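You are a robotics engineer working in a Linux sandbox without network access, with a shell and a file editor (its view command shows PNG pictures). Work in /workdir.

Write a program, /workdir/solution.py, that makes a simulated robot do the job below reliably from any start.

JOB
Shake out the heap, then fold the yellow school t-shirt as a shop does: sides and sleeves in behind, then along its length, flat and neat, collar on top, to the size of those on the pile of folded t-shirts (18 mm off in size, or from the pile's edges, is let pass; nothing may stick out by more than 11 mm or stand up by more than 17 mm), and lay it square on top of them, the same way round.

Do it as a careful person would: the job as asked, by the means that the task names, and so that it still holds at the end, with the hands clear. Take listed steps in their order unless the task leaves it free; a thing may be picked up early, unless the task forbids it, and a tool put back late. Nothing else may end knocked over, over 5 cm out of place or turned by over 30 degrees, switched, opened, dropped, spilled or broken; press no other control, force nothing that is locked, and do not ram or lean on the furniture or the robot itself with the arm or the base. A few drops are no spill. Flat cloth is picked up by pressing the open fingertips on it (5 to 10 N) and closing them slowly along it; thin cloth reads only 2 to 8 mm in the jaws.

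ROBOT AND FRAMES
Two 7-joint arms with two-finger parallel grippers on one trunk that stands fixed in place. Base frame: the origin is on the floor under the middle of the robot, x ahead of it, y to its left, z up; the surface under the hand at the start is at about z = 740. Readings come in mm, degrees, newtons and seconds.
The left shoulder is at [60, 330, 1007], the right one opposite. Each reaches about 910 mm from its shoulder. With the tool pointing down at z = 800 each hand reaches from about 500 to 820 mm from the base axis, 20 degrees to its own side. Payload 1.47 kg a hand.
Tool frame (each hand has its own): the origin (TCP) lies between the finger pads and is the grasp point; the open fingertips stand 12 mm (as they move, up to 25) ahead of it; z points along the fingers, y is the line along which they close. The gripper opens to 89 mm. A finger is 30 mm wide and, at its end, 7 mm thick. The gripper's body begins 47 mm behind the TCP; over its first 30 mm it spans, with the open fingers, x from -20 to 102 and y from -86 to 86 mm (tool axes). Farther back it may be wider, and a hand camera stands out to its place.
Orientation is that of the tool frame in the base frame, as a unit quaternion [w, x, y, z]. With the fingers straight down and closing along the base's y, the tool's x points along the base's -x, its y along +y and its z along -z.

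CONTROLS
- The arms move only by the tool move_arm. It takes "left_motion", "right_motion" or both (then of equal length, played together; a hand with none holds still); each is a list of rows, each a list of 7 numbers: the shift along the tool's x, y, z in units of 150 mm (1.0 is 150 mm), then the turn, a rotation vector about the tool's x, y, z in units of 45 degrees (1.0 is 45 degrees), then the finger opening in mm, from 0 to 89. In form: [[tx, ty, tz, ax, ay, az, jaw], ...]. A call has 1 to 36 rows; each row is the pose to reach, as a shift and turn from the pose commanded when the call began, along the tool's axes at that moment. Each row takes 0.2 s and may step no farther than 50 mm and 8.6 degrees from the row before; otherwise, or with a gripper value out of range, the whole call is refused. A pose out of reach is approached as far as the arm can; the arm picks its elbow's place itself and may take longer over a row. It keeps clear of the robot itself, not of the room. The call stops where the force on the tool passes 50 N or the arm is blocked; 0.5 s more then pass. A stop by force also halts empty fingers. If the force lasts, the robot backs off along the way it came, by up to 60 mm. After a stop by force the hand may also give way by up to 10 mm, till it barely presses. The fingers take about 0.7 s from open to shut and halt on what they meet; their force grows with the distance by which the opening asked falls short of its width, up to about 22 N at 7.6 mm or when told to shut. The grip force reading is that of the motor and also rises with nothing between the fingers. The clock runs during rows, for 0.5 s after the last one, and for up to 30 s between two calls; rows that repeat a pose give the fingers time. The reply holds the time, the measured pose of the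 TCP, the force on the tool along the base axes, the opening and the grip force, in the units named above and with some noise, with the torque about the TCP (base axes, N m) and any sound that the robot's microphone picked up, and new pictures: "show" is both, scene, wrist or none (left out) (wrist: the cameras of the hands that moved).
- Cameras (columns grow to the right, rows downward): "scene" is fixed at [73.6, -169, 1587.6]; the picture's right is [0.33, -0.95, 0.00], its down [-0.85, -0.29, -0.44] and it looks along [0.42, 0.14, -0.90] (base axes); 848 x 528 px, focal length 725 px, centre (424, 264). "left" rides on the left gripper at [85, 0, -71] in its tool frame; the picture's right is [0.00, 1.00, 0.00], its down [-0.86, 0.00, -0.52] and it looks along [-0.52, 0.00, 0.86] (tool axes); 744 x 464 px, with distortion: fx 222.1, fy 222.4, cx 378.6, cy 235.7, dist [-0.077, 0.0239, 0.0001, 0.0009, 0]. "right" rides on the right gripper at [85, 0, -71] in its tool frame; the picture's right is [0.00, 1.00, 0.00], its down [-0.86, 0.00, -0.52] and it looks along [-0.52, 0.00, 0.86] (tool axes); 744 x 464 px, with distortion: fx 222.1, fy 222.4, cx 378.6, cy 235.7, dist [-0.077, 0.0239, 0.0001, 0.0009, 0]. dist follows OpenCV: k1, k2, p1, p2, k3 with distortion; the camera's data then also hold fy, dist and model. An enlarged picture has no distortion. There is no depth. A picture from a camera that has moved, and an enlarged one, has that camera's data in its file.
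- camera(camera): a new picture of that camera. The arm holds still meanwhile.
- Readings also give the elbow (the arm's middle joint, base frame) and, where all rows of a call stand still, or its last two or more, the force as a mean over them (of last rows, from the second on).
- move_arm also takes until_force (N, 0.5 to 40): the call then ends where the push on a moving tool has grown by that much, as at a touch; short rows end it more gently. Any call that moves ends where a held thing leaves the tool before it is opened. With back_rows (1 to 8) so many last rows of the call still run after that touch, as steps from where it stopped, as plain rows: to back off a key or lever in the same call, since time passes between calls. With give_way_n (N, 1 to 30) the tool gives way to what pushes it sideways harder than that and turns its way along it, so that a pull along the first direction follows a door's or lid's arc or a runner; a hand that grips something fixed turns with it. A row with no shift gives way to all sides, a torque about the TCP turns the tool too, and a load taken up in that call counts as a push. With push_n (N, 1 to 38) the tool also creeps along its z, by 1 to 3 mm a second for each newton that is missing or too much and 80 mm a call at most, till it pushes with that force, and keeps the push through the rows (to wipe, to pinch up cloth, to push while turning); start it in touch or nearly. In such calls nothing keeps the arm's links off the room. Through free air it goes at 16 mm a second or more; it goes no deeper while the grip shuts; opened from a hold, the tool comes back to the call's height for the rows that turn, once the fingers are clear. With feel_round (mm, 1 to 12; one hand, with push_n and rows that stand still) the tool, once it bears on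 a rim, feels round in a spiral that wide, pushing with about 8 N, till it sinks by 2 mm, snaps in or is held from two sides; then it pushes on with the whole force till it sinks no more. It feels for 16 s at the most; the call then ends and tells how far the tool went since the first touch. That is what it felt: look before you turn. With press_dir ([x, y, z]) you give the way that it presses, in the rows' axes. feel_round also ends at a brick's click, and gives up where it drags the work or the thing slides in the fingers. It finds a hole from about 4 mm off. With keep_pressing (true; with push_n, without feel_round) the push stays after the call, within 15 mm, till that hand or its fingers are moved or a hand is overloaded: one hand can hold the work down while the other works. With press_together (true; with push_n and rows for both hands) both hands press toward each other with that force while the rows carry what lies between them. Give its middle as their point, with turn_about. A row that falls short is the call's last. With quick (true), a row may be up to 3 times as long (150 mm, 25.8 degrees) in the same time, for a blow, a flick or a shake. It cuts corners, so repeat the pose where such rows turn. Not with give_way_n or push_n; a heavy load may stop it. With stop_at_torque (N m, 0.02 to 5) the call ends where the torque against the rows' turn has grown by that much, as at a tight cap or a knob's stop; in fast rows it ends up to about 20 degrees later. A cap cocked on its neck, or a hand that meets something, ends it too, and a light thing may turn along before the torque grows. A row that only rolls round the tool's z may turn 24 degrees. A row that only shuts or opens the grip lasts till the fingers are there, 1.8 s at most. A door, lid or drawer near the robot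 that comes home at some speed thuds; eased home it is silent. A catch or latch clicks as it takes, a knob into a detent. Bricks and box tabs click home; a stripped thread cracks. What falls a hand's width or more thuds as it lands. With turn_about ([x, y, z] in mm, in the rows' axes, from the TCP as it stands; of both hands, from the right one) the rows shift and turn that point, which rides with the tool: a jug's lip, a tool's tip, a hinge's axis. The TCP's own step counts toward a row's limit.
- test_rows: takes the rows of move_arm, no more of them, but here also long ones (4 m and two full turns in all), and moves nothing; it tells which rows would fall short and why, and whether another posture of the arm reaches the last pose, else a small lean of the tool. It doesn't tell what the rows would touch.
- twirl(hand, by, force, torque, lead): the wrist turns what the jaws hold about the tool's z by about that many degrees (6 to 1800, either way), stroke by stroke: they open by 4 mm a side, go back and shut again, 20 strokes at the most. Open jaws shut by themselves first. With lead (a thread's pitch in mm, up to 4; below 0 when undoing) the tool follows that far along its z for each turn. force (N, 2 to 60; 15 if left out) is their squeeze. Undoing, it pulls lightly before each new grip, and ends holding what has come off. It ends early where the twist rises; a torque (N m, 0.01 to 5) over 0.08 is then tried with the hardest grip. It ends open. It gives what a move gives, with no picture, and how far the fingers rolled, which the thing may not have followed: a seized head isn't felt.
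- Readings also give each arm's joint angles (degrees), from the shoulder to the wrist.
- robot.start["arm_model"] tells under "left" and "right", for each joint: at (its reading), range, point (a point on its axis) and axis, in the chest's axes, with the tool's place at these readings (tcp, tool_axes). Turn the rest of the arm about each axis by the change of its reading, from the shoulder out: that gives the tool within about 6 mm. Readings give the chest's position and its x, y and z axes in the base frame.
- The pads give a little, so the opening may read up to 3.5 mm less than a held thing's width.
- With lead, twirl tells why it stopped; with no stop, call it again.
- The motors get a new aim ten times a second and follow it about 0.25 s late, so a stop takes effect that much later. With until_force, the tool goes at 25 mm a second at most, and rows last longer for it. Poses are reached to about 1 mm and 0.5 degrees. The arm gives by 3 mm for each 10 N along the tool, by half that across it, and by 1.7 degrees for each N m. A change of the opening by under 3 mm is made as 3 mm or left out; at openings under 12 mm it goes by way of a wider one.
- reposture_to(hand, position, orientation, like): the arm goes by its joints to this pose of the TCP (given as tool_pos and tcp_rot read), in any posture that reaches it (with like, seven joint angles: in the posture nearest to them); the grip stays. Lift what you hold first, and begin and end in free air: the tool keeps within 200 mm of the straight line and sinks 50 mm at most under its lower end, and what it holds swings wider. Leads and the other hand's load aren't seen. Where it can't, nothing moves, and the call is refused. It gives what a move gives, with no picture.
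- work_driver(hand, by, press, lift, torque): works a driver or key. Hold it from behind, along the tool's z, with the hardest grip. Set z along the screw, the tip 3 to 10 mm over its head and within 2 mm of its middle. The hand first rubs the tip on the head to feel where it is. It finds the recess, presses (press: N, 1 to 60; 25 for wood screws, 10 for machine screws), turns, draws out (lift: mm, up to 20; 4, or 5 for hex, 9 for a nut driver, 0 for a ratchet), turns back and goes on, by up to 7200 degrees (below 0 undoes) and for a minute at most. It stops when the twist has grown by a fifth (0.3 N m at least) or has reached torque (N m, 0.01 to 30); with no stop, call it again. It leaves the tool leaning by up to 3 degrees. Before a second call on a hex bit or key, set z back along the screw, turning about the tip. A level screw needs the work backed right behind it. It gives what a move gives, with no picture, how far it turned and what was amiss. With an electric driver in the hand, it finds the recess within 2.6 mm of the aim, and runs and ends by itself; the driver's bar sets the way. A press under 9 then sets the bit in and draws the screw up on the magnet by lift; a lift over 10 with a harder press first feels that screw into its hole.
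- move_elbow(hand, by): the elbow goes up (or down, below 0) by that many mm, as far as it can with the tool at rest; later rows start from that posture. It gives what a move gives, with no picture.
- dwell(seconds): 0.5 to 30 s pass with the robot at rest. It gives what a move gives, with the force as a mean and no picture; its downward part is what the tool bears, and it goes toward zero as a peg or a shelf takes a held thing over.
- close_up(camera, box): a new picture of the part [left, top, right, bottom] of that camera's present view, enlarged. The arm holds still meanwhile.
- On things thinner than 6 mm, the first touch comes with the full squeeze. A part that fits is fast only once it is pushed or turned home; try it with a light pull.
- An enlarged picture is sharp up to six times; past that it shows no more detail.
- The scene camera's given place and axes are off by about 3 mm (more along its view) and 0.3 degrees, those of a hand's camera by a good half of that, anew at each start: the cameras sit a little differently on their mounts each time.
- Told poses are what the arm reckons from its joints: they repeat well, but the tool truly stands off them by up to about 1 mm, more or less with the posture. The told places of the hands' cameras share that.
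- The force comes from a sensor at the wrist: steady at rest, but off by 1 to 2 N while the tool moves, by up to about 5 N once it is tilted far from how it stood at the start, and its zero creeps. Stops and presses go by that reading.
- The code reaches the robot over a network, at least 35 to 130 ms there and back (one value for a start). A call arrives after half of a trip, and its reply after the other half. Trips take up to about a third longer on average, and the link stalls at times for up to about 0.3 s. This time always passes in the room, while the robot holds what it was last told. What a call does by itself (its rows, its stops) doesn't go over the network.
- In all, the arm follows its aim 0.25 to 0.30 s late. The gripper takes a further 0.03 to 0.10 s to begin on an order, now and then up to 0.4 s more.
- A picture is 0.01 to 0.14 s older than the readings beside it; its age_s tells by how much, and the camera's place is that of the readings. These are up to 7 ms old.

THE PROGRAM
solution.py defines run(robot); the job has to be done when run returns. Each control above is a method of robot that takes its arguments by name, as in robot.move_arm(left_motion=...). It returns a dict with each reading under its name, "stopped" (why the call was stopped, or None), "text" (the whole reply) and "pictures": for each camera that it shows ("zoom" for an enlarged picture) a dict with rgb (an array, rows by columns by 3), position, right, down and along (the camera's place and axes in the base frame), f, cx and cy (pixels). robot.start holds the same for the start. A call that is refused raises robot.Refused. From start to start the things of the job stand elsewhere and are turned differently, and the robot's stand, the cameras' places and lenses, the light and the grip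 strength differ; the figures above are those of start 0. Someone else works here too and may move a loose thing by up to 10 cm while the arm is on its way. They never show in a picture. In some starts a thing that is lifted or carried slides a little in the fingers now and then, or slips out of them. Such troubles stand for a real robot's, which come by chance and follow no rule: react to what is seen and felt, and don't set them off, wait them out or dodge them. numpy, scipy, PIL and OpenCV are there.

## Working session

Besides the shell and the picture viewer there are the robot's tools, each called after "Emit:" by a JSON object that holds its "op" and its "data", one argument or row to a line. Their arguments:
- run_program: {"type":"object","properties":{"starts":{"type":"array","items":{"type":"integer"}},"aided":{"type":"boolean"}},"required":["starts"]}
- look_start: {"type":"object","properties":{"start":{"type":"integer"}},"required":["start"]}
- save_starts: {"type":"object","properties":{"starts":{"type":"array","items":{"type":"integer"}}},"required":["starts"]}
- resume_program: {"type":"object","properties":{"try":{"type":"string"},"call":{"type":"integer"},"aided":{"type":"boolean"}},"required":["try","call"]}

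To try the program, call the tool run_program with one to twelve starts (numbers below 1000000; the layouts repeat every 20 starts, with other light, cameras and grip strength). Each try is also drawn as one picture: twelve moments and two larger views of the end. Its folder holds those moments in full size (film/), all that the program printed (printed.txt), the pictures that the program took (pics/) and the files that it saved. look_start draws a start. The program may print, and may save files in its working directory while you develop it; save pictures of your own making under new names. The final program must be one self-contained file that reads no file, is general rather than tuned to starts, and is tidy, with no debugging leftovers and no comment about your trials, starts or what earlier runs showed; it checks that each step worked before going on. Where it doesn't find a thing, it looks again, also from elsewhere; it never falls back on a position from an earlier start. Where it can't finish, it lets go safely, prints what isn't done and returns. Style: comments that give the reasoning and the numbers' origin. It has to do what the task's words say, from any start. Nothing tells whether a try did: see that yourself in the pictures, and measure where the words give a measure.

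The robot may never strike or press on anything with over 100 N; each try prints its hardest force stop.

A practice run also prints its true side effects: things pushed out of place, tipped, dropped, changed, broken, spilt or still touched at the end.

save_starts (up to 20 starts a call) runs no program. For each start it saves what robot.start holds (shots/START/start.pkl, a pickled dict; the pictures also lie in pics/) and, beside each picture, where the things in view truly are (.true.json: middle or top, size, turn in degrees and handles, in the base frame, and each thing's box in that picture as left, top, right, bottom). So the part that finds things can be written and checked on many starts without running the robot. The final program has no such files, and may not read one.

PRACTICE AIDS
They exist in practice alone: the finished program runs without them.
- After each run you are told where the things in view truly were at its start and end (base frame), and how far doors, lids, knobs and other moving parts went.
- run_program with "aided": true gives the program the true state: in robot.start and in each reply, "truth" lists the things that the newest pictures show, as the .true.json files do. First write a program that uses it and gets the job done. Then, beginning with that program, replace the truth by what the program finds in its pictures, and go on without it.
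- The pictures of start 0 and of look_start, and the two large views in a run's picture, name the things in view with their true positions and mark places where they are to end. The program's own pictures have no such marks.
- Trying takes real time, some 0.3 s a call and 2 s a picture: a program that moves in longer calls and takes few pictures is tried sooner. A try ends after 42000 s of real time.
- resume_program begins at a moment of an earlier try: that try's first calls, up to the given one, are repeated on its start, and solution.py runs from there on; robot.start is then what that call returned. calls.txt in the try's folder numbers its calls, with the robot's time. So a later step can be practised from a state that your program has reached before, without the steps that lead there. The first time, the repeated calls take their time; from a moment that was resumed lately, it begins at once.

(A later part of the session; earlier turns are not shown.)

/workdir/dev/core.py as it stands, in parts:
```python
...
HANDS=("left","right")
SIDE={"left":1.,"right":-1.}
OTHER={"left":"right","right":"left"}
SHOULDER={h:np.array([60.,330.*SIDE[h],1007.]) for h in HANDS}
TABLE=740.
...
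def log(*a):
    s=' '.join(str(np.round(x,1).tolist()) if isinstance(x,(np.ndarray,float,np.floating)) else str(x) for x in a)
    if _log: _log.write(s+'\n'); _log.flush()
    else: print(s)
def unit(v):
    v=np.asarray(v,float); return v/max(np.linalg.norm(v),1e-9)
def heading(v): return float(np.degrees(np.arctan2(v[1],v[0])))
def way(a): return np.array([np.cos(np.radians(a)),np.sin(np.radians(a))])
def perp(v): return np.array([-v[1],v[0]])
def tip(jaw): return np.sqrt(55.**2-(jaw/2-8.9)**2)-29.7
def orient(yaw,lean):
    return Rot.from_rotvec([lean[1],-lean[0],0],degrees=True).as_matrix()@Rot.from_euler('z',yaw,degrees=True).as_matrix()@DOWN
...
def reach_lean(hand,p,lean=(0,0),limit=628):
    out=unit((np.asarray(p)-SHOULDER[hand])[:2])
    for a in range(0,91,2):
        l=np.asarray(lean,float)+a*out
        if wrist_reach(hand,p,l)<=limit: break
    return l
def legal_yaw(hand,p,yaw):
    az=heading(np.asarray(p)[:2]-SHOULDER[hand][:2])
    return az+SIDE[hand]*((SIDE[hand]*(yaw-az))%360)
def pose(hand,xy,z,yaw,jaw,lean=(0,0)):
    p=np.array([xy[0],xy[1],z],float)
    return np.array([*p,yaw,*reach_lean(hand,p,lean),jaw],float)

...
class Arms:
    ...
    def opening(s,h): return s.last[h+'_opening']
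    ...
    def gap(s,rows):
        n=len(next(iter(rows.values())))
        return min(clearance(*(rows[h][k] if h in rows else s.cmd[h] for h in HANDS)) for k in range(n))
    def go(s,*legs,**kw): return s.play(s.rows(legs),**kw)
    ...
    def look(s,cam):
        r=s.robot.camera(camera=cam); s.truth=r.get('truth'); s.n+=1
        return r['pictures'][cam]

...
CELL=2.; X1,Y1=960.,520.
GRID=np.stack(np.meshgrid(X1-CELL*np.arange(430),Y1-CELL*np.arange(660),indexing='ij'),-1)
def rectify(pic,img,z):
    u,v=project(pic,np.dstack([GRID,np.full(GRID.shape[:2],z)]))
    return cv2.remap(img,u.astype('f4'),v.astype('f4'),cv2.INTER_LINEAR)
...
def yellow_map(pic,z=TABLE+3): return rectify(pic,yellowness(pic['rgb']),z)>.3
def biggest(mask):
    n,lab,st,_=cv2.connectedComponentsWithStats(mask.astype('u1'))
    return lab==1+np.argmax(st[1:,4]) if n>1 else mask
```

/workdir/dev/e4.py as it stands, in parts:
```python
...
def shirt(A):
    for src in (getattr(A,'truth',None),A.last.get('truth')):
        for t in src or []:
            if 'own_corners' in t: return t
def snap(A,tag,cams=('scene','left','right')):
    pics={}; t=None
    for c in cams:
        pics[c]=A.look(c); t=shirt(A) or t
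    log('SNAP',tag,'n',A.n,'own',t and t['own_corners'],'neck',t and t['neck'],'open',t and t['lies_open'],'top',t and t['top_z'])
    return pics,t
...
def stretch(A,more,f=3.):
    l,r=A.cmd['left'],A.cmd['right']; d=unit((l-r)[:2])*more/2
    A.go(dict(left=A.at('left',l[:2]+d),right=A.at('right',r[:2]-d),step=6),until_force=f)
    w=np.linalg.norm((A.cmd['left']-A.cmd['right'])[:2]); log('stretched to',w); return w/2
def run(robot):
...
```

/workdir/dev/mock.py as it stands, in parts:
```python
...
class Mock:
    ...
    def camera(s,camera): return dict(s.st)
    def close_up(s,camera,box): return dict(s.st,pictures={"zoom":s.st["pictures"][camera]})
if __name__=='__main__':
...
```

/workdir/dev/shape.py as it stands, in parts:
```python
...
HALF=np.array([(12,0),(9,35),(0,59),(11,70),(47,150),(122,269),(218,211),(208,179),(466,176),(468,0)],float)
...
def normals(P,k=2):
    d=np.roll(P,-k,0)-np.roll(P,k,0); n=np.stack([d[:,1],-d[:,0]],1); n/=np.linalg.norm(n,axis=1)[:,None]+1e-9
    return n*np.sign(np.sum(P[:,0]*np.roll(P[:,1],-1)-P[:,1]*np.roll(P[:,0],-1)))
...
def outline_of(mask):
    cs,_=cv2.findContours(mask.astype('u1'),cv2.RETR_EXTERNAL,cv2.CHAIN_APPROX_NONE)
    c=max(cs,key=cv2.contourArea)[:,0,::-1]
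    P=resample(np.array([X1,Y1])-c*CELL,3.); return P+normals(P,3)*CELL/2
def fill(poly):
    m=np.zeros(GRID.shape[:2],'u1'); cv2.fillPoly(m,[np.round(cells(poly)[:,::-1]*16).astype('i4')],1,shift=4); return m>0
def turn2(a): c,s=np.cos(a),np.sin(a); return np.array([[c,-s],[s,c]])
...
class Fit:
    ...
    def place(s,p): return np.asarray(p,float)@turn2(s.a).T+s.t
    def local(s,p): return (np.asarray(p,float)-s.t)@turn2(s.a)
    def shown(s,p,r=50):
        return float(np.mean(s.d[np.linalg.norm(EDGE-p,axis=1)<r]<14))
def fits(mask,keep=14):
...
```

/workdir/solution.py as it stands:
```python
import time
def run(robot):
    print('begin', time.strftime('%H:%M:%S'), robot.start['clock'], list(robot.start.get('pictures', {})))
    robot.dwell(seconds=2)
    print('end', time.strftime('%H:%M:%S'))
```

```bash
cd /workdir; cat > dev/e5.py <<'E'
import itertools, traceback
START=int(os.getcwd().split('start')[-1].split('_')[0]) if 'start' in os.getcwd() else int(os.environ.get('ST',0))
K=START%12
VAR=dict(bite=K%2, final=('hem','hem','sh105','sh140')[K//3%4] , same=K%4<2, tilt=(0,20,35)[K%3])
def truth(A,name):
    for src in (getattr(A,'truth',None),A.last.get('truth'),A.robot.start.get('truth')):
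        for t in src or []:
            if name in t['name']: return t
OUT={h:SIDE[h]*270 for h in HANDS}
YC=35.
def view_pose(h,y=None,x=480,z=1120): return pose(h,(x,YC+SIDE[h]*270 if y is None else y),z,OUT[h],89,(0,-12*SIDE[h]))
def zoom(A,h,box):
    r=A.robot.close_up(camera=h,box=box); A.n+=1; A.truth=r.get('truth'); return r['pictures']['zoom']
class View:
    def __init__(s,pics,z=TABLE+3):
        seen=[rectify(p,np.ones(p['rgb'].shape[:2],'f4'),z)>.99 for p in pics]
        yel=[yellow_map(p,z) for p in pics]
        s.yellow=np.any(yel,0)&np.all([y|~v for y,v in zip(yel,seen)],0)
        s.mask=fill(outline_of(biggest(s.yellow))); s.P=GRID[s.mask]
        P=outline_of(s.mask); N=normals(P,3); s.rim=P,N; s.tree=cKDTree(np.hstack([P,25*N]))
    def badge(s,f):
        disc=np.linalg.norm(f.local(GRID)-[165,0],axis=-1)<45
        return float((disc&s.mask&~s.yellow).sum()*CELL**2)
def note(A,tag):
    t=truth(A,'yellow'); log('SNAP',tag,'n',A.n,'own',t['own_corners'],'neck',t['neck'],'open',t['lies_open'],'top',t['top_z'],'corners',t['corners'])
def survey(A,tag,*legs):
    A.go(*legs,{h:view_pose(h) for h in HANDS}|{'step':140})
    v=View([zoom(A,h,[170,0,590,265]) for h in HANDS]); note(A,tag); return v
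def overhead(A,h,xy,tag,*legs,z=TABLE+10):
    A.go(*legs,{h:pose(h,np.array(xy)+[0,-25*SIDE[h]],1080,OUT[h],89),OTHER[h]:view_pose(OTHER[h],SIDE[OTHER[h]]*400),'step':140})
    v=View([zoom(A,h,[220,0,540,235])],z); note(A,tag); return v
def tail(mask,score):
    P=GRID[mask]; T=P[np.argmax(score(P))]
    return T,unit(P[np.linalg.norm(P-T,axis=1)<45].mean(0)-T)
def shake(poses,n=2,dz=130):
    lo={h:q-[0,0,dz,0,0,0,0] for h,q in poses.items()}
    return [lo|{'step':140},poses|{'step':140},{'rows':1}]*n
def stretch(A,more,f=3.):
    l,r=A.cmd['left'],A.cmd['right']; d=unit((l-r)[:2])*more/2
    A.go(dict(left=A.at('left',l[:2]+d),right=A.at('right',r[:2]-d),step=6),until_force=f)
    w=np.linalg.norm((A.cmd['left']-A.cmd['right'])[:2]); log('stretched to',w); return w/2
def tips_at(h,xy,height,yaw,jaw,lean=(0,0)):
    """pose with the middle of the fingertips at xy, height above the table"""
    P=np.array([xy[0],xy[1],TABLE+height]); l=np.asarray(lean,float)
    for _ in range(3):
        p=P-orient(yaw,l)[:,2]*tip(jaw); l=reach_lean(h,p,lean,638)
    extra=abs((l-lean)@way(yaw))
    return np.array([*(p+[0,0,15*np.sin(np.radians(extra))]),yaw,*l,jaw])
class Grip:
    """spot: where the inner pad stands; inward: from the outer to the inner finger"""
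    def __init__(s,hand,spot,inward,jaw,height=-2.,tilt=0.,still=True):
        s.hand,s.spot,s.inward,s.jaw,s.height,s.tilt,s.still=hand,np.asarray(spot,float),unit(inward),jaw,height,tilt,still; s.yaw=None
    def yaws(s):
        az=heading(s.spot-SHOULDER[s.hand][:2]); ys=[legal_yaw(s.hand,s.spot,heading(s.inward)+k) for k in (90,-90)]
        return [y for y in ys if abs(SIDE[s.hand]*(y-az)-180)<165]
    def at(s,jaw,up=0.):
        t=np.radians(s.tilt); j=jaw if s.still else s.jaw
        return tips_at(s.hand,s.spot-s.inward*j/2*np.cos(t),s.height+up-j/2*np.sin(t),s.yaw,jaw,s.inward*s.tilt)
def down_legs(G):
    return [{g.hand:g.at(g.jaw,75) for g in G}|{'step':140},{g.hand:g.at(g.jaw,10) for g in G},{g.hand:g.at(g.jaw) for g in G}|{'rows':2},{'rows':1}]
def close_legs(G):
    return [{g.hand:g.at(0) for g in G}|{'rows':3},{'rows':1},{g.hand:g.at(0,2) for g in G},{g.hand:g.at(0,14) for g in G}]
def choose_yaws(A,G,then=lambda:[],prefer=None):
    best=None
    for ys in itertools.product(*[g.yaws() for g in G]):
        for g,y in zip(G,ys): g.yaw=y
        cost=sum(abs(g.yaw-(prefer or OUT)[g.hand]) for g in G)-10*min(A.gap(A.rows(down_legs(G)+close_legs(G)+then())),40)
        if best is None or cost<best[0]: best=cost,ys
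    for g,y in zip(G,best[1]): g.yaw=y
def held(A,h): return A.opening(h)>1.5
def pinch(A,G,peek=None):
    todo=list(G)
    for k in range(3):
        if peek:
            A.go(*down_legs(todo)); A.go(*close_legs(todo))
        else: A.go(*down_legs(todo),*close_legs(todo))
        if A.last['stopped']: log('pinch stopped')
        if peek or k:
            for g in todo: zoom(A,g.hand,[290,180,470,330])
        todo=[g for g in todo if not held(A,g.hand)]
        if not todo: return True
        log('EMPTY',[g.hand for g in todo])
        for g in todo: g.spot=g.spot+g.inward*12; g.jaw=min(g.jaw+6,60); g.height-=1
    return False
def release_legs(A,onward,height,sweep=30.,jaw=34.):
    """open with the trailing finger in place, then let it stroke the standing edge down"""
    def at(h,d,up,j):
        c=A.cmd[h]; t=c[:3]+orient(c[3],c[4:6])[:,2]*tip(c[6])
        return tips_at(h,t[:2]+onward[h]*d,height[h]+up,c[3],j)
    return [{h:at(h,jaw/2,0,jaw) for h in onward}|{'rows':2},{h:at(h,jaw/2+sweep,1,jaw) for h in onward}|{'rows':2},{h:at(h,jaw/2+sweep+5,70,jaw) for h in onward}|{'step':140}]
def two(A,x,z,w,y=None):
    y=YC if y is None else y
    return {h:A.at(h,(x,y+SIDE[h]*w),z,OUT[h]) for h in HANDS}
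def lay(A,w,length,toward):
    x0,x1=(780,285) if toward else (235,715); z1=TABLE+tip(0)+7; z0=z1+length+15
    legs=[two(A,x0,z0,w)|{'step':90},{'rows':1}]
    for u in (.93,.85,.75,.63,.5,.37,.24,.12,.04,0):
        f=.85*(1-u**2.2)+.15*(1-u); legs.append(two(A,x0+(x1-x0)*f,z1+(z0-z1)*u,w)|{'step':140})
    return legs
def hold_and_lay(A,f,kind,toward,tag):
    big=VAR['bite']; bite,jaw=(38,34) if big else (25,45)
    v={'hem':157,'sh90':90,'sh105':105,'sh140':140}[kind]
    dn,sgn=(467-bite,-1) if kind=='hem' else (np.interp(v,HALF[2:6,1],HALF[2:6,0])+bite+3,1)
    pts=sorted((f.place((dn,k*v)) for k in (1,-1)),key=lambda p:-p[1])
    G=[Grip(h,p,way(np.degrees(f.a))*sgn,jaw) for h,p in zip(HANDS,pts)]
    length=dn if kind=='hem' else 468-dn; top=TABLE+length+50
    choose_yaws(A,G); log('HOLD',kind,'toward',toward,pts[0],pts[1],[round(g.yaw) for g in G])
    if not pinch(A,G,True): return [{h:A.at(h,z=850,jaw=60) for h in HANDS}]
    x=480 if toward else 400
    mid=np.mean(pts,0); up={g.hand:A.at(g.hand,g.spot+(np.array([x,YC])-mid)*.3,930) for g in G}
    A.go(up|{'step':80},two(A,x,top,v+1)|{'step':100},*shake(two(A,x,top,v+1),2,110))
    A.look('scene'); note(A,tag+' hang')
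    A.go(*lay(A,v+1,length,toward))
    for h in HANDS: zoom(A,h,[290,180,470,330])
    d=np.array([-1. if toward else 1.,0])
    return release_legs(A,{h:d for h in HANDS},{h:7 for h in HANDS},bite)
def corner_pinch(A,h,T,inw,depth=20):
    g=Grip(h,T+inw*depth+perp(inw)*30,perp(inw),60,still=False); choose_yaws(A,[g],prefer={h:SIDE[h]*240})
    A.go(*down_legs([g]),*close_legs([g])); return T+inw*depth
def corners(A,T,inw):
    corner_pinch(A,'left',T,inw)
    hi=A.at('left',(440,-80),1380,250)
    A.go({'left':A.at('left',z=1000),'right':view_pose('right',-480,430,1050),'step':100},{'left':hi,'step':120},*shake({'left':hi},2),{'rows':1},
         {'left':A.at('left',(440,-170),1250,250),'step':90},{'left':A.at('left',(420,490),830,270),'right':view_pose('right',-150,430,1080),'step':80})
    e=A.cmd['left'][:2]; m=biggest(yellow_map(A.look('right'))); note(A,'laid1')
    T,inw=tail(m,lambda P:np.linalg.norm(P-e,axis=1)*(P[:,1]<320)); log('tail',T,inw)
    g=corner_pinch(A,'right',T,inw); w=np.linalg.norm(g-e)/2
    A.go(two(A,480,1150,w,55)|{'step':100})
    w=stretch(A,260)
    A.go(*shake(two(A,480,1150,w-12,55),1),two(A,740,1100,w-5,55)|{'step':90},two(A,330,785,w-5,55)|{'step':70})
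    return [{h:A.at(h,jaw=60) for h in HANDS}|{'rows':1},{h:A.at(h,z=880,jaw=70) for h in HANDS}|{'step':140}]
def arc(g,to,apex,end,n):
    out=[]
    for k in range(1,n+1):
        a=np.pi*k/n; u=(1-np.cos(a))/2
        out.append(tips_at(g.hand,g.spot+(to-g.spot)*u,12+(end-12)*u+apex*np.sin(a),g.yaw,0))
    return out
def fold_over(A,moves,n,tag,peek=True):
    """moves: (grip, target, end height, sweep)"""
    G=[m[0] for m in moves]
    def carry():
        arcs={g.hand:arc(g,to,.33*np.linalg.norm(to-g.spot),end,n) for g,to,end,_ in moves}
        return [{h:a[k] for h,a in arcs.items()}|{'step':140} for k in range(n)]
    choose_yaws(A,G,carry); log('FOLD',tag,[(g.hand,g.spot.round().tolist(),to.round().tolist(),round(g.yaw)) for g,to,_,_ in moves])
    spots=[g.spot.copy() for g in G]
    pinch(A,G,peek)
    moves=[(g,to-(g.spot-s),e,sw) for (g,to,e,sw),s in zip(moves,spots)]
    A.go(*carry())
    for g in G: zoom(A,g.hand,[250,130,510,330])
    return release_legs(A,{g.hand:unit(to-g.spot) for g,to,_,_ in moves},{g.hand:e for g,_,e,_ in moves},max(m[3] for m in moves))
CREASE=110.
def side_move(view,f,part,k,hand,end):
    L=f.local(view.P)*[1,k]; big=VAR['bite']; inward=-k*perp(way(np.degrees(f.a)))
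    if part=='hem':
        bite,jaw=(38,34) if big else (25,45); near=L[abs(L[:,0]-435)<10]
        edge=near[:,1].max() if len(near) else 176; spot=(446,edge-bite); to=(446,2*CREASE-(edge-bite))
    else:
        bite,jaw=(50,40) if big else (36,52); near=L[(L[:,0]<330)]
        T=near[np.argmax(near[:,1]+.1*near[:,0])]; spot=(T[0]+10,T[1]-bite); to=(132,2*CREASE-(267-bite))
    return Grip(hand,f.place((spot[0],k*spot[1])),inward,jaw),f.place((to[0],k*to[1])),end,bite
def box(view,a):
    """rectangle of the outline: centre, axis heading, length, width"""
    P=view.P; best=None
    for d in np.arange(-20,20.1,.5):
        L=P@turn2(np.radians(a+d)); lo,hi=np.percentile(L,[1.5,98.5],axis=0)
        if best is None or np.prod(hi-lo)<best[0]: best=np.prod(hi-lo),a+d
    a=best[1]; R=turn2(np.radians(a)); L=view.rim[0]@R; N=view.rim[1]@R; lo,hi=np.zeros(2),np.zeros(2)
    for k in (0,1):
        lo[k]=np.median(L[N[:,k]<-.8,k]); hi[k]=np.median(L[N[:,k]>.8,k])
    log('BOX',R@((lo+hi)/2),a,'size',hi-lo,'out lo',lo-L.min(0),'out hi',L.max(0)-hi)
    return R@((lo+hi)/2),a,*(hi-lo)
def run(robot):
    log('VAR',VAR)
    try: job(robot)
    except Exception as e: print('failed',repr(e)[:200]); log(traceback.format_exc())
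def job(robot):
    A=Arms(robot); pile=truth(A,'blue')
    c=GRID[biggest(yellow_map(robot.start['pictures']['right'],790)&yellow_map(robot.start['pictures']['left'],790))].mean(0)
    A.go(dict(right=A.at('right',c,930,-180,89),left=view_pose('left',520,430),step=140),dict(right=A.at('right',c,800,-180,89)),dict(right=A.at('right',jaw=0,xy=c,z=800,yaw=-180)))
    hi=A.at('right',(440,200),1220,-230)
    A.go({'right':A.at('right',z=950),'step':90},{'right':hi,'step':120},*shake({'right':hi}),{'right':A.at('right',(440,240),1050,-230),'step':90},
         {'right':A.at('right',(440,-220),810,-230),'step':80},{'right':A.at('right',(440,-220),810,-230,70)},
         {'right':A.at('right',(440,-230),920,-230,89),'step':140},dict(right=view_pose('right',-330,430),left=view_pose('left',230,430),step=140))
    m=biggest(yellow_map(A.look('left'))); note(A,'laid0')
    legs=corners(A,*tail(m,lambda P:P[:,1])); lays=0
    for k in range(4):
        v=survey(A,f'look{k}',*legs); f=fits(v.mask)[0]
        hem=min(f.shown((466,s*176)) for s in (1,-1)); sh=min(f.shown((25,s*100),45) for s in (1,-1)); badge=v.badge(f)
        log('FIT score',f.score,'outside',f.outside/100,'cover',round(f.cover,2),'hem',hem,'sh',sh,'badge',badge,'a',np.degrees(f.a),'t',f.t)
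        opened=f.cover>.85 and f.score>600; hem_far=np.cos(f.a)>0; up=badge>800
        if opened and not up and (lays>=2 or k>=2) and abs(np.cos(f.a))>.9: break
        if k==3: print('not opened'); return
        kind=None
        if opened:
            kind=VAR['final']
            if (hem if kind=='hem' else sh)<.5 and (sh if kind=='hem' else hem)>.7: kind='sh105' if kind=='hem' else 'hem'
            far=hem_far==(kind=='hem'); toward=far==up
        elif f.score>350 and max(hem,sh)>.7: kind='hem' if hem>.7 else 'sh90'; toward=True
        if kind: legs=hold_and_lay(A,f,kind,toward,f'lay{k}'); lays+=1
        else:
            c=v.P.mean(0); legs=corners(A,*tail(v.mask,lambda P:np.linalg.norm(P-c,axis=1)+.3*P[:,1]))
    left=1 if perp(way(np.degrees(f.a)))[1]>0 else -1
    if VAR['same'] and not hem_far:
        steps=[[('sleeve',left,'left',12),('hem',left,'right',11)],[('sleeve',-left,'left',16),('hem',-left,'right',11)]]
    else:
        steps=[[('sleeve',left,'left',12),('hem',-left,'right',11)],[('hem',left,'left',11),('sleeve',-left,'right',16)]]
    for i,st in enumerate(steps):
        legs=fold_over(A,[side_move(v,f,*s) for s in st],8,f'side{i}')
        v=survey(A,f'side{i}',*legs)
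        if i==0: f=Fit(v.rim,v.tree,f.a,f.t); log('refit',f.score,np.degrees(f.a),f.t)
    c,a,length,width=box(v,np.degrees(f.a)); d=way(a); hem=c+d*length/2; collar=hem-d*467
    bite,jaw=(38,34) if VAR['bite'] else (25,45)
    sides=sorted((k*perp(d)*(width/2-24) for k in (1,-1)),key=lambda p:-p[1])
    legs=fold_over(A,[(Grip(h,hem-d*bite+s,-d,jaw,0.),collar+d*(12+bite)+s,22,bite) for h,s in zip(HANDS,sides)],14,'length')
    v=overhead(A,'right',collar+d*122,'folded',*legs)
    c,a,length,width=box(v,a); d=way(a); nose=c+d*length/2
    tilt=VAR['tilt'] if not hem_far else min(VAR['tilt'],20); bite=30
    jaw=(bite+7)/np.cos(np.radians(tilt)); g=Grip('right',nose-d*bite,-d,jaw,max(4,jaw*np.sin(np.radians(tilt))*.85),tilt)
    pc=np.array(pile['centre'][:2]); pa=pile['yaw']+90; pd=way(pa)
    turn=lambda y: legal_yaw('right',pc,y+pa+180-heading(-d))
    g.yaw=min(g.yaws(),key=lambda y:abs(turn(y)-y)+.3*abs(y+270)); yaw=turn(g.yaw); log('BUNDLE tilt',tilt,'yaw',g.yaw,yaw)
    pinch(A,[g],True)
    top=41+length+25; lean=pd*20
    A.go({'right':tips_at('right',g.spot-d*60,110,g.yaw,0,-d*tilt/2)},{'right':tips_at('right',c-d*70,top,g.yaw,0)})
    A.look('left'); A.look('scene'); note(A,'bundle hang')
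    x0=pc+pd*(122+20); x1=pc-pd*(122-bite)
    A.go({'right':tips_at('right',x0,top,yaw,0,lean),'step':70,'turn':14,'left':pose('left',(470,-60),1080,270,89,(0,-20))},{'rows':2})
    A.look('left'); note(A,'over pile')
    path=[]
    for u in (.93,.85,.75,.63,.5,.37,.24,.12,.04,0):
        fr=.85*(1-u**2.2)+.15*(1-u); path.append({'right':tips_at('right',x0+(x1-x0)*fr,41+16+(top-57)*u,yaw,0,lean)})
    rows=A.rows(path)['right']; c0=A.cmd['right']; R0=orient(c0[3],c0[4:6])
    r=robot.test_rows(right_motion=[[*(R0.T@(q[:3]-c0[:3])/150).tolist(),*(Rot.from_matrix(R0.T@orient(q[3],q[4:6])).as_rotvec(degrees=True)/45).tolist(),0.] for q in rows]); A.n+=1
    log('TEST',{k:x for k,x in r.items() if k not in('pictures','truth')})
    A.go(*path[:5]); zoom(A,'left',[250,80,510,260]); A.go(*path[5:]); zoom(A,'left',[250,80,510,260]); note(A,'on pile held')
    legs=release_legs(A,{'right':-pd},{'right':41+22},bite,44)
    v=overhead(A,'right',pc,'placed',*legs,z=TABLE+53); zoom(A,'left',[250,80,510,260])
    c,a,length,width=box(v,pa); log('RESULT off',(c-pc)@turn2(np.radians(pa)),'turn',a-pa,'size',length,width)
    print('off',np.round((c-pc)@turn2(np.radians(pa))),'turn',round(a-pa),'size',round(length),round(width),'top',truth(A,'yellow')['top_z'])
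E
cat > dev/mock2.py <<'E'
"""Dry run with canned shirt outlines drawn into the cameras."""
import sys,os; sys.path.insert(0,'/workdir/dev')
from mock import *
import cv2
g={}; exec(open('/workdir/solution.py').read(),g)
case=int(os.environ.get('CASE',0)); O=g['OUTLINE']; turn2=g['turn2']
def placed(P,a,c): return (P-[233,0])@turn2(np.radians(a)).T+c
class M(Mock):
    poly=placed(O*.5+[116,0],80,(440,0)); badge=None; z=743
    def pic(s,cam,box=None):
        if cam=='scene': return s.start['pictures']['scene']
        w,x,y,z=s.st[cam+'_tcp_rot']; R=Rot.from_quat([x,y,z,w]).as_matrix()
        p=dict(position=np.array(s.st[cam+'_tool_pos'])+R@[85,0,-71],right=R@[0,1,0],down=R@[-.856,0,-.517],along=R@[-.517,0,.856],f=222.,cx=378.,cy=236.); W,H=744,464
        if box: k=744/(box[2]-box[0]); p.update(f=222*k,cx=(378-box[0])*k,cy=(236-box[1])*k); H=int((box[3]-box[1])*k)
        im=np.zeros((H,W,3),'u1'); im[:]=(110,140,160)
        def draw(P,col,z):
            u,v=g['project'](p,np.c_[P,np.full(len(P),z)]); cv2.fillPoly(im,[np.c_[u,v].round().astype('i4')],col)
        draw(s.poly,(230,200,40),s.z)
        if s.badge is not None: draw(s.badge,(50,70,180),743)
        p['rgb']=im; return p
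    def camera(s,camera): return dict(s.st,pictures={camera:s.pic(camera)})
    def close_up(s,camera,box): return dict(s.st,pictures={'zoom':s.pic(camera,box)})
    def test_rows(s,**k): return dict(text='ok')
m=M(int(os.environ.get('ST',0))); m.start['truth']=m.st['truth']
disc=np.array([(165+37*np.cos(a),37*np.sin(a)) for a in np.linspace(0,6.2,20)])
A0=(183,4)[case]; C=((500,35),(490,35))[case]
rect=lambda a,b:np.array([(a,-108),(a,108),(b,108),(b,-108)],float)
def stage(tag):
    m.badge=None
    if tag=='look0': m.poly=placed(np.array([(122,269),(218,211),(208,179),(466,176),(466,-176),(208,-179),(218,-211),(122,-269)],float),10,(430,55))
    elif tag=='look1': m.poly=placed(O,A0+180,(510,35)); m.badge=placed(disc,A0+180,(510,35))
    elif tag.startswith('look') or tag=='side0': m.poly=placed(O,A0,C)
    elif tag=='side1': m.poly=placed(rect(10,467),A0,C)
    elif tag=='folded': m.poly=placed(rect(5,245),A0,C); m.z=750
    elif tag=='placed':
        b=[t for t in m.st['truth'] if 'blue' in t['name']][0]; m.poly=placed(rect(111,355),b['yaw']+90,b['centre'][:2]); m.z=793
for name,k in (('survey',1),('overhead',3)):
    def wrap(f,k):
        def w(*a,**kw): stage(a[k]); return f(*a,**kw)
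        return w
    g[name]=wrap(g[name],k)
g['run'](m)
E
cat dev/core.py dev/shape.py dev/e5.py > solution.py
ST=0 CASE=0 python3 dev/mock2.py | grep -v '^      ' | cut -c1-200
```

```text
VAR {'bite': 0, 'final': 'hem', 'same': True, 'tilt': 0}
  #1 rows 17q t 4.0 dt 4.0 real 0 gap 202 
  #2 rows 26q t 9.8 dt 5.8 real 0 gap 196 
SNAP laid0 n 3 own [[338.0, -55.0, 742.0], [414.0, -37.0, 741.0], [436.0, -158.0, 741.0], [358.0, 13.0, 743.0]] neck [510.0, -113.0, 741.0] open 0.2 top 868.0 corners [[457.0, 25.0, 750.0], [310.0, 8.
  #4 rows 14q t 13.2 dt 3.4 real 0 gap 368 
  #5 rows 26q t 19.0 dt 5.8 real 0 gap 228 
SNAP laid1 n 6 own [[338.0, -55.0, 742.0], [414.0, -37.0, 741.0], [436.0, -158.0, 741.0], [358.0, 13.0, 743.0]] neck [510.0, -113.0, 741.0] open 0.2 top 868.0 corners [[457.0, 25.0, 750.0], [310.0, 8.
tail [448.0, -120.0] [0.0, 1.0]
  #7 rows 13q t 22.2 dt 3.2 real 0 gap 435 
  #8 rows 5q t 23.8 dt 1.6 real 0 gap 451 
  #9 rows 22 t 28.8 dt 5.0 real 0 gap 481 
stretched to 850.7
  #10 rows 14q t 32.2 dt 3.4 real 0 gap 528 
  #11 rows 5q t 33.8 dt 1.6 real 0 gap 472 
SNAP look0 n 13 own [[338.0, -55.0, 742.0], [414.0, -37.0, 741.0], [436.0, -158.0, 741.0], [358.0, 13.0, 743.0]] neck [510.0, -113.0, 741.0] open 0.2 top 868.0 corners [[457.0, 25.0, 750.0], [310.0, 8
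FIT score 1115.7 outside 3.1 cover 0.8 hem 1.0 sh 0.0 badge 44.0 a 10.0 t [200.4, 14.1]
HOLD hem toward True [608.5, 245.3] [662.9, -64.0] [280, -260]
  #14 rows 8q t 36.0 dt 2.2 real 0 gap 204 
  #15 rows 6 t 37.8 dt 1.8 real 0 gap 204 
  #18 rows 13q t 41.0 dt 3.2 real 0 gap 204 
SNAP lay0 hang n 19 own [[338.0, -55.0, 742.0], [414.0, -37.0, 741.0], [436.0, -158.0, 741.0], [358.0, 13.0, 743.0]] neck [510.0, -113.0, 741.0] open 0.2 top 868.0 corners [[457.0, 25.0, 750.0], [310.
  #20 rows 15q t 44.6 dt 3.6 real 0 gap 206 
  #23 rows 8q t 46.8 dt 2.2 real 0 gap 206 
SNAP look1 n 25 own [[338.0, -55.0, 742.0], [414.0, -37.0, 741.0], [436.0, -158.0, 741.0], [358.0, 13.0, 743.0]] neck [510.0, -113.0, 741.0] open 0.2 top 868.0 corners [[457.0, 25.0, 750.0], [310.0, 8
FIT score 1669.6 outside 3.8 cover 1.0 hem 1.0 sh 1.0 badge 4692.0 a 3.0 t [276.9, 22.2]
HOLD hem toward True [710.1, 202.0] [726.5, -111.5] [273, -267]
  #26 rows 8q t 49.0 dt 2.2 real 0 gap 205 
  #27 rows 6 t 50.8 dt 1.8 real 0 gap 204 
  #30 rows 13q t 54.0 dt 3.2 real 0 gap 204 
SNAP lay1 hang n 31 own [[338.0, -55.0, 742.0], [414.0, -37.0, 741.0], [436.0, -158.0, 741.0], [358.0, 13.0, 743.0]] neck [510.0, -113.0, 741.0] open 0.2 top 868.0 corners [[457.0, 25.0, 750.0], [310.
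  #32 rows 15q t 57.6 dt 3.6 real 0 gap 206 
  #35 rows 8q t 59.8 dt 2.2 real 0 gap 206 
SNAP look2 n 37 own [[338.0, -55.0, 742.0], [414.0, -37.0, 741.0], [436.0, -158.0, 741.0], [358.0, 13.0, 743.0]] neck [510.0, -113.0, 741.0] open 0.2 top 868.0 corners [[457.0, 25.0, 750.0], [310.0, 8
FIT score 1660.9 outside 5.8 cover 1.0 hem 1.0 sh 1.0 badge 0.0 a 183.1 t [732.4, 47.1]
FOLD side0 [('left', [586.0, 272.0], [601.0, 29.0], 183), ('right', [279.0, 175.0], [283.0, 90.0], -177)]
  #38 rows 10q t 62.4 dt 2.6 real 0 gap 57 
  #39 rows 6 t 64.2 dt 1.8 real 0 gap 79 
  #42 rows 8 t 66.4 dt 2.2 real 0 gap 41 
  #45 rows 10q t 69.0 dt 2.6 real 0 gap 25 
SNAP side0 n 47 own [[338.0, -55.0, 742.0], [414.0, -37.0, 741.0], [436.0, -158.0, 741.0], [358.0, 13.0, 743.0]] neck [510.0, -113.0, 741.0] open 0.2 top 868.0 corners [[457.0, 25.0, 750.0], [310.0, 8
refit 1660.9 183.1 [732.4, 47.1]
FOLD side1 [('left', [612.0, -193.0], [600.0, 51.0], 183), ('right', [295.0, -130.0], [291.0, -44.0], -177)]
  #48 rows 10q t 71.6 dt 2.6 real 0 gap 56 
  #49 rows 6 t 73.4 dt 1.8 real 0 gap 54 
  #52 rows 8 t 75.6 dt 2.2 real 0 gap 59 
  #55 rows 10q t 78.2 dt 2.6 real 0 gap 104 
SNAP side1 n 57 own [[338.0, -55.0, 742.0], [414.0, -37.0, 741.0], [436.0, -158.0, 741.0], [358.0, 13.0, 743.0]] neck [510.0, -113.0, 741.0] open 0.2 top 868.0 corners [[457.0, 25.0, 750.0], [310.0, 8
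BOX [493.8, 33.8] 183.6 size [459.0, 217.8] out lo [2.2, 3.2] out hi [1.9, 2.9]
FOLD length [('left', [284.0, 106.0], [689.0, 131.0], 274), ('right', [295.0, -64.0], [699.0, -38.0], -266)]
  #58 rows 8q t 80.4 dt 2.2 real 0 gap 60 
  #59 rows 6 t 82.2 dt 1.8 real 0 gap 60 
  #62 rows 14 t 85.6 dt 3.4 real 0 gap 60 
  #65 rows 9q t 88.0 dt 2.4 real 0 gap 61 
SNAP folded n 66 own [[338.0, -55.0, 742.0], [414.0, -37.0, 741.0], [436.0, -158.0, 741.0], [358.0, 13.0, 743.0]] neck [510.0, -113.0, 741.0] open 0.2 top 868.0 corners [[457.0, 25.0, 750.0], [310.0, 
BOX [606.9, 39.7] 184.6 size [242.4, 218.2] out lo [3.5, 3.9] out hi [2.9, 3.8]
BUNDLE tilt 0 yaw -85.4 -237.0
  #67 rows 14q t 91.4 dt 3.4 real 0 gap 264 
  #68 rows 6 t 93.2 dt 1.8 real 0 gap 308 
  #70 rows 8 t 95.4 dt 2.2 real 0 gap 246 
SNAP bundle hang n 72 own [[338.0, -55.0, 742.0], [414.0, -37.0, 741.0], [436.0, -158.0, 741.0], [358.0, 13.0, 743.0]] neck [510.0, -113.0, 741.0] open 0.2 top 868.0 corners [[457.0, 25.0, 750.0], [31
  #73 rows 13q t 98.6 dt 3.2 real 0 gap 260 
SNAP over pile n 74 own [[338.0, -55.0, 742.0], [414.0, -37.0, 741.0], [436.0, -158.0, 741.0], [358.0, 13.0, 743.0]] neck [510.0, -113.0, 741.0] open 0.2 top 868.0 corners [[457.0, 25.0, 750.0], [310.
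TEST {'text': 'ok'}
  #76 rows 6 t 100.4 dt 1.8 real 0 gap 309 
  #78 rows 5 t 102.0 dt 1.6 real 0 gap 353 
SNAP on pile held n 79 own [[338.0, -55.0, 742.0], [414.0, -37.0, 741.0], [436.0, -158.0, 741.0], [358.0, 13.0, 743.0]] neck [510.0, -113.0, 741.0] open 0.2 top 868.0 corners [[457.0, 25.0, 750.0], [3
  #80 rows 10q t 104.6 dt 2.6 real 0 gap 340 
SNAP placed n 81 own [[338.0, -55.0, 742.0], [414.0, -37.0, 741.0], [436.0, -158.0, 741.0], [358.0, 13.0, 743.0]] neck [510.0, -113.0, 741.0] open 0.2 top 868.0 corners [[457.0, 25.0, 750.0], [310.0, 
BOX [504.9, -481.9] 31.0 size [246.0, 218.2] out lo [4.5, 4.0] out hi [4.6, 4.9]
RESULT off [-0.0, 0.1] turn -2.0 size 246.0 218.2
off [-0.  0.] turn -2 size 246 218 top 868.0
```

```bash
cd /workdir; python3 - <<'E'
s=open('dev/e5.py').read()
s=s.replace("""    a=best[1]; R=turn2(np.radians(a)); L=view.rim[0]@R; N=view.rim[1]@R; lo,hi=np.zeros(2),np.zeros(2)
    for k in (0,1):
        lo[k]=np.median(L[N[:,k]<-.8,k]); hi[k]=np.median(L[N[:,k]>.8,k])
""","""    a=best[1]
    for it in range(4):
        R=turn2(np.radians(a)); L=view.rim[0]@R; N=view.rim[1]@R; lo,hi=np.zeros(2),np.zeros(2); num=den=0
        for k in (0,1):
            lo[k]=np.median(L[N[:,k]<-.8,k]); hi[k]=np.median(L[N[:,k]>.8,k])
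        for s,e in ((-1,lo[1]),(1,hi[1])):
            Q=L[(s*N[:,1]>.8)&(abs(L[:,1]-e)<14)]
            if len(Q)>5: Q=Q-Q.mean(0); num+=Q[:,0]@Q[:,1]; den+=Q[:,0]@Q[:,0]
        if it<3: a+=np.degrees(num/max(den,1))
""")
open('dev/e5.py','w').write(s)
E
cat dev/core.py dev/shape.py dev/e5.py > solution.py
for st in 1 2 7 9 10 11; do for c in 0 1; do echo == $st $c; ST=$st CASE=$c python3 dev/mock2.py | grep -E '!!!|failed|Error|RESULT|BUNDLE|gap -?[0-2]?[0-9] |not opened' | cut -c1-150; done; done
```

```text
== 1 0
  #45 rows 10q t 69.0 dt 2.6 real 0 gap 25 
BUNDLE tilt 20 yaw -267.0 -71.0
RESULT off [-0.6, -0.3] turn -0.0 size 246.1 218.5
== 1 1
failed Unsafe('gap -33')
== 2 0
  #55 rows 10q t 78.2 dt 2.6 real 0 gap 24 
BUNDLE tilt 35 yaw -267.0 -95.0
RESULT off [-1.0, -0.8] turn -0.1 size 246.7 218.8
== 2 1
failed Unsafe('gap -32')
== 7 0
  #55 rows 10q t 77.6 dt 2.6 real 0 gap 23 
BUNDLE tilt 20 yaw -267.0 -82.0
RESULT off [-0.7, -0.8] turn -0.0 size 246.8 218.1
== 7 1
failed Unsafe('gap -33')
== 9 0
  #45 rows 10q t 68.4 dt 2.6 real 0 gap 25 
BUNDLE tilt 0 yaw -267.0 -113.0
RESULT off [0.1, 0.1] turn -0.0 size 246.1 218.0
== 9 1
failed Unsafe('gap -33')
== 10 0
  #55 rows 10q t 77.4 dt 2.6 real 0 gap 24 
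BUNDLE tilt 20 yaw -267.0 -101.0
RESULT off [-0.7, -0.8] turn 0.1 size 246.4 218.2
== 10 1
failed Unsafe('gap -32')
== 11 0
  #55 rows 10q t 77.6 dt 2.6 real 0 gap 23 
BUNDLE tilt 35 yaw -267.0 -83.0
RESULT off [-0.7, -0.8] turn -0.0 size 246.4 218.2
== 11 1
failed Unsafe('gap -33')
```

```bash
cd /workdir; ST=1 CASE=1 python3 dev/mock2.py | grep -v SNAP | tail -32 | cut -c1-170
```

```text
  #30 rows 11q t 53.6 dt 2.8 real 0 gap 204 
      left [400.0, 193.0, 1219.0, 270.0, 0.0, 0.0, 0.0] off 0.0 0.0 open 4 F [0.0, 0.0, 0.0]
      right [400.0, -123.0, 1219.0, -270.0, 0.0, 0.0, 0.0] off 0.0 0.0 open 4 F [0.0, 0.0, 0.0]
  #32 rows 13q t 56.8 dt 3.2 real 0 gap 206 
      left [715.0, 193.0, 771.6, 270.0, 0.0, 0.0, 0.0] off 0.0 0.0 open 4 F [0.0, 0.0, 0.0]
      right [715.0, -123.0, 771.6, -270.0, 0.0, 0.0, 0.0] off 0.0 0.0 open 4 F [0.0, 0.0, 0.0]
  #35 rows 8q t 59.0 dt 2.2 real 0 gap 206 
      left [480.0, 305.0, 1120.0, 270.0, 0.0, -12.0, 89.0] off 0.0 0.0 open 89.0 F [0.0, 0.0, 0.0]
      right [480.0, -235.0, 1120.0, -270.0, 0.0, 12.0, 89.0] off 0.0 0.0 open 89.0 F [0.0, 0.0, 0.0]
FIT score 1674.6 outside 4.4 cover 1.0 hem 1.0 sh 1.0 badge 0.0 a 363.9 t [257.1, 18.6]
FOLD side0 [('left', [377.0, 245.0], [389.0, 30.0], 184), ('right', [712.0, -91.0], [707.0, -31.0], -176)]
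  #38 rows 10q t 61.6 dt 2.6 real 0 gap 342 
      left [376.0, 264.7, 762.2, 183.9, 0.0, 0.0, 40.0] off 0.0 0.0 open 40.0 F [0.0, 0.0, 0.0]
      right [712.7, -107.7, 762.7, -176.1, 0.0, 0.0, 34.0] off 0.0 0.0 open 34.0 F [0.0, 0.0, 0.0]
  #39 rows 6 t 63.4 dt 1.8 real 0 gap 313 
      left [377.4, 244.8, 776.6, 183.9, 0.0, 0.0, 0.0] off 0.0 0.0 open 4 F [0.0, 0.0, 0.0]
      right [711.5, -90.7, 776.6, -176.1, 0.0, 0.0, 0.0] off 0.0 0.0 open 4 F [0.0, 0.0, 0.0]
  #42 rows 8 t 65.6 dt 2.2 real 0 gap 76 
      left [388.6, 30.5, 776.6, 183.9, 0.0, 0.0, 0.0] off 0.0 0.0 open 4 F [0.0, 0.0, 0.0]
      right [707.5, -31.3, 775.6, -176.1, 0.0, 0.0, 0.0] off 0.0 0.0 open 4 F [0.0, 0.0, 0.0]
failed Unsafe('gap -33')
Traceback (most recent call last):
  File "<string>", line 369, in run
  File "<string>", line 404, in job
  File "/workdir/dev/mock2.py", line 39, in w
    def w(*a,**kw): stage(a[k]); return f(*a,**kw)
                                        ~^^^^^^^^^
  File "<string>", line 216, in survey
  File "<string>", line 98, in go
  File "<string>", line 72, in play
Unsafe: gap -33
```

```bash
cd /workdir; python3 - <<'E'
s=open('dev/e5.py').read()
s=s.replace("""    return release_legs(A,{g.hand:unit(to-g.spot) for g,to,_,_ in moves},{g.hand:e for g,_,e,_ in moves},max(m[3] for m in moves))
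""","""    rel=lambda M: release_legs(A,{g.hand:unit(to-g.spot) for g,to,_,_ in M},{g.hand:e for g,_,e,_ in M},max(m[3] for m in M))
    home={h:view_pose(h) for h in HANDS}|{'step':140}
    if A.gap(A.rows(rel(moves)+[home]))>35: return rel(moves)
    for order in (moves,moves[::-1]):
        h=order[0][0].hand; legs=rel(order[:1])+[{h:view_pose(h,SIDE[h]*400),'step':140}]+rel(order[1:])
        yield_=A.gap(A.rows(legs+[home]))
        if order is moves or yield_>best[0]: best=yield_,legs
    return best[1]
""")
open('dev/e5.py','w').write(s)
E
cat dev/core.py dev/shape.py dev/e5.py > solution.py
for st in 0 1 2 7 9 10; do for c in 0 1; do echo == $st $c; ST=$st CASE=$c python3 dev/mock2.py | grep -E '!!!|failed|Error|RESULT|BUNDLE|gap -?[0-3]?[0-9] |not opened' | cut -c1-150; done; done
```

```text
== 0 0
  #45 rows 19q t 70.8 dt 4.4 real 0 gap 29 
BUNDLE tilt 0 yaw -87.0 -237.0
RESULT off [0.1, 0.3] turn -0.0 size 246.6 218.4
== 0 1
  #45 rows 19q t 70.2 dt 4.4 real 0 gap 34 
BUNDLE tilt 0 yaw -265.9 -237.0
RESULT off [0.1, 0.3] turn -0.0 size 246.6 218.4
== 1 0
  #45 rows 19q t 70.8 dt 4.4 real 0 gap 36 
BUNDLE tilt 20 yaw -267.0 -71.0
RESULT off [-0.6, -0.3] turn -0.0 size 246.1 218.5
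== 1 1
BUNDLE tilt 20 yaw -265.9 -251.0
RESULT off [-0.6, -0.3] turn -0.0 size 246.1 218.5
== 2 0
  #45 rows 10q t 69.0 dt 2.6 real 0 gap 36 
BUNDLE tilt 35 yaw -267.0 -95.0
RESULT off [-1.0, -0.8] turn -0.1 size 246.7 218.8
== 2 1
  #45 rows 19q t 70.2 dt 4.4 real 0 gap 34 
BUNDLE tilt 20 yaw -265.9 -275.0
RESULT off [-1.0, -0.8] turn -0.1 size 246.7 218.8
== 7 0
  #45 rows 10q t 68.4 dt 2.6 real 0 gap 36 
BUNDLE tilt 20 yaw -267.0 -82.0
RESULT off [-0.7, -0.8] turn -0.0 size 246.8 218.1
== 7 1
BUNDLE tilt 20 yaw -265.9 -262.0
RESULT off [-0.7, -0.8] turn -0.0 size 246.8 218.1
== 9 0
  #45 rows 19q t 70.2 dt 4.4 real 0 gap 36 
BUNDLE tilt 0 yaw -267.0 -113.0
RESULT off [0.1, 0.1] turn -0.0 size 246.1 218.0
== 9 1
BUNDLE tilt 0 yaw -265.9 -293.0
RESULT off [0.1, 0.1] turn -0.0 size 246.1 218.0
== 10 0
  #45 rows 10q t 68.2 dt 2.6 real 0 gap 36 
BUNDLE tilt 20 yaw -267.0 -101.0
RESULT off [-0.7, -0.8] turn 0.1 size 246.4 218.2
== 10 1
  #45 rows 19q t 70.6 dt 4.4 real 0 gap 34 
BUNDLE tilt 20 yaw -265.9 -281.0
RESULT off [-0.7, -0.8] turn 0.1 size 246.4 218.2
```

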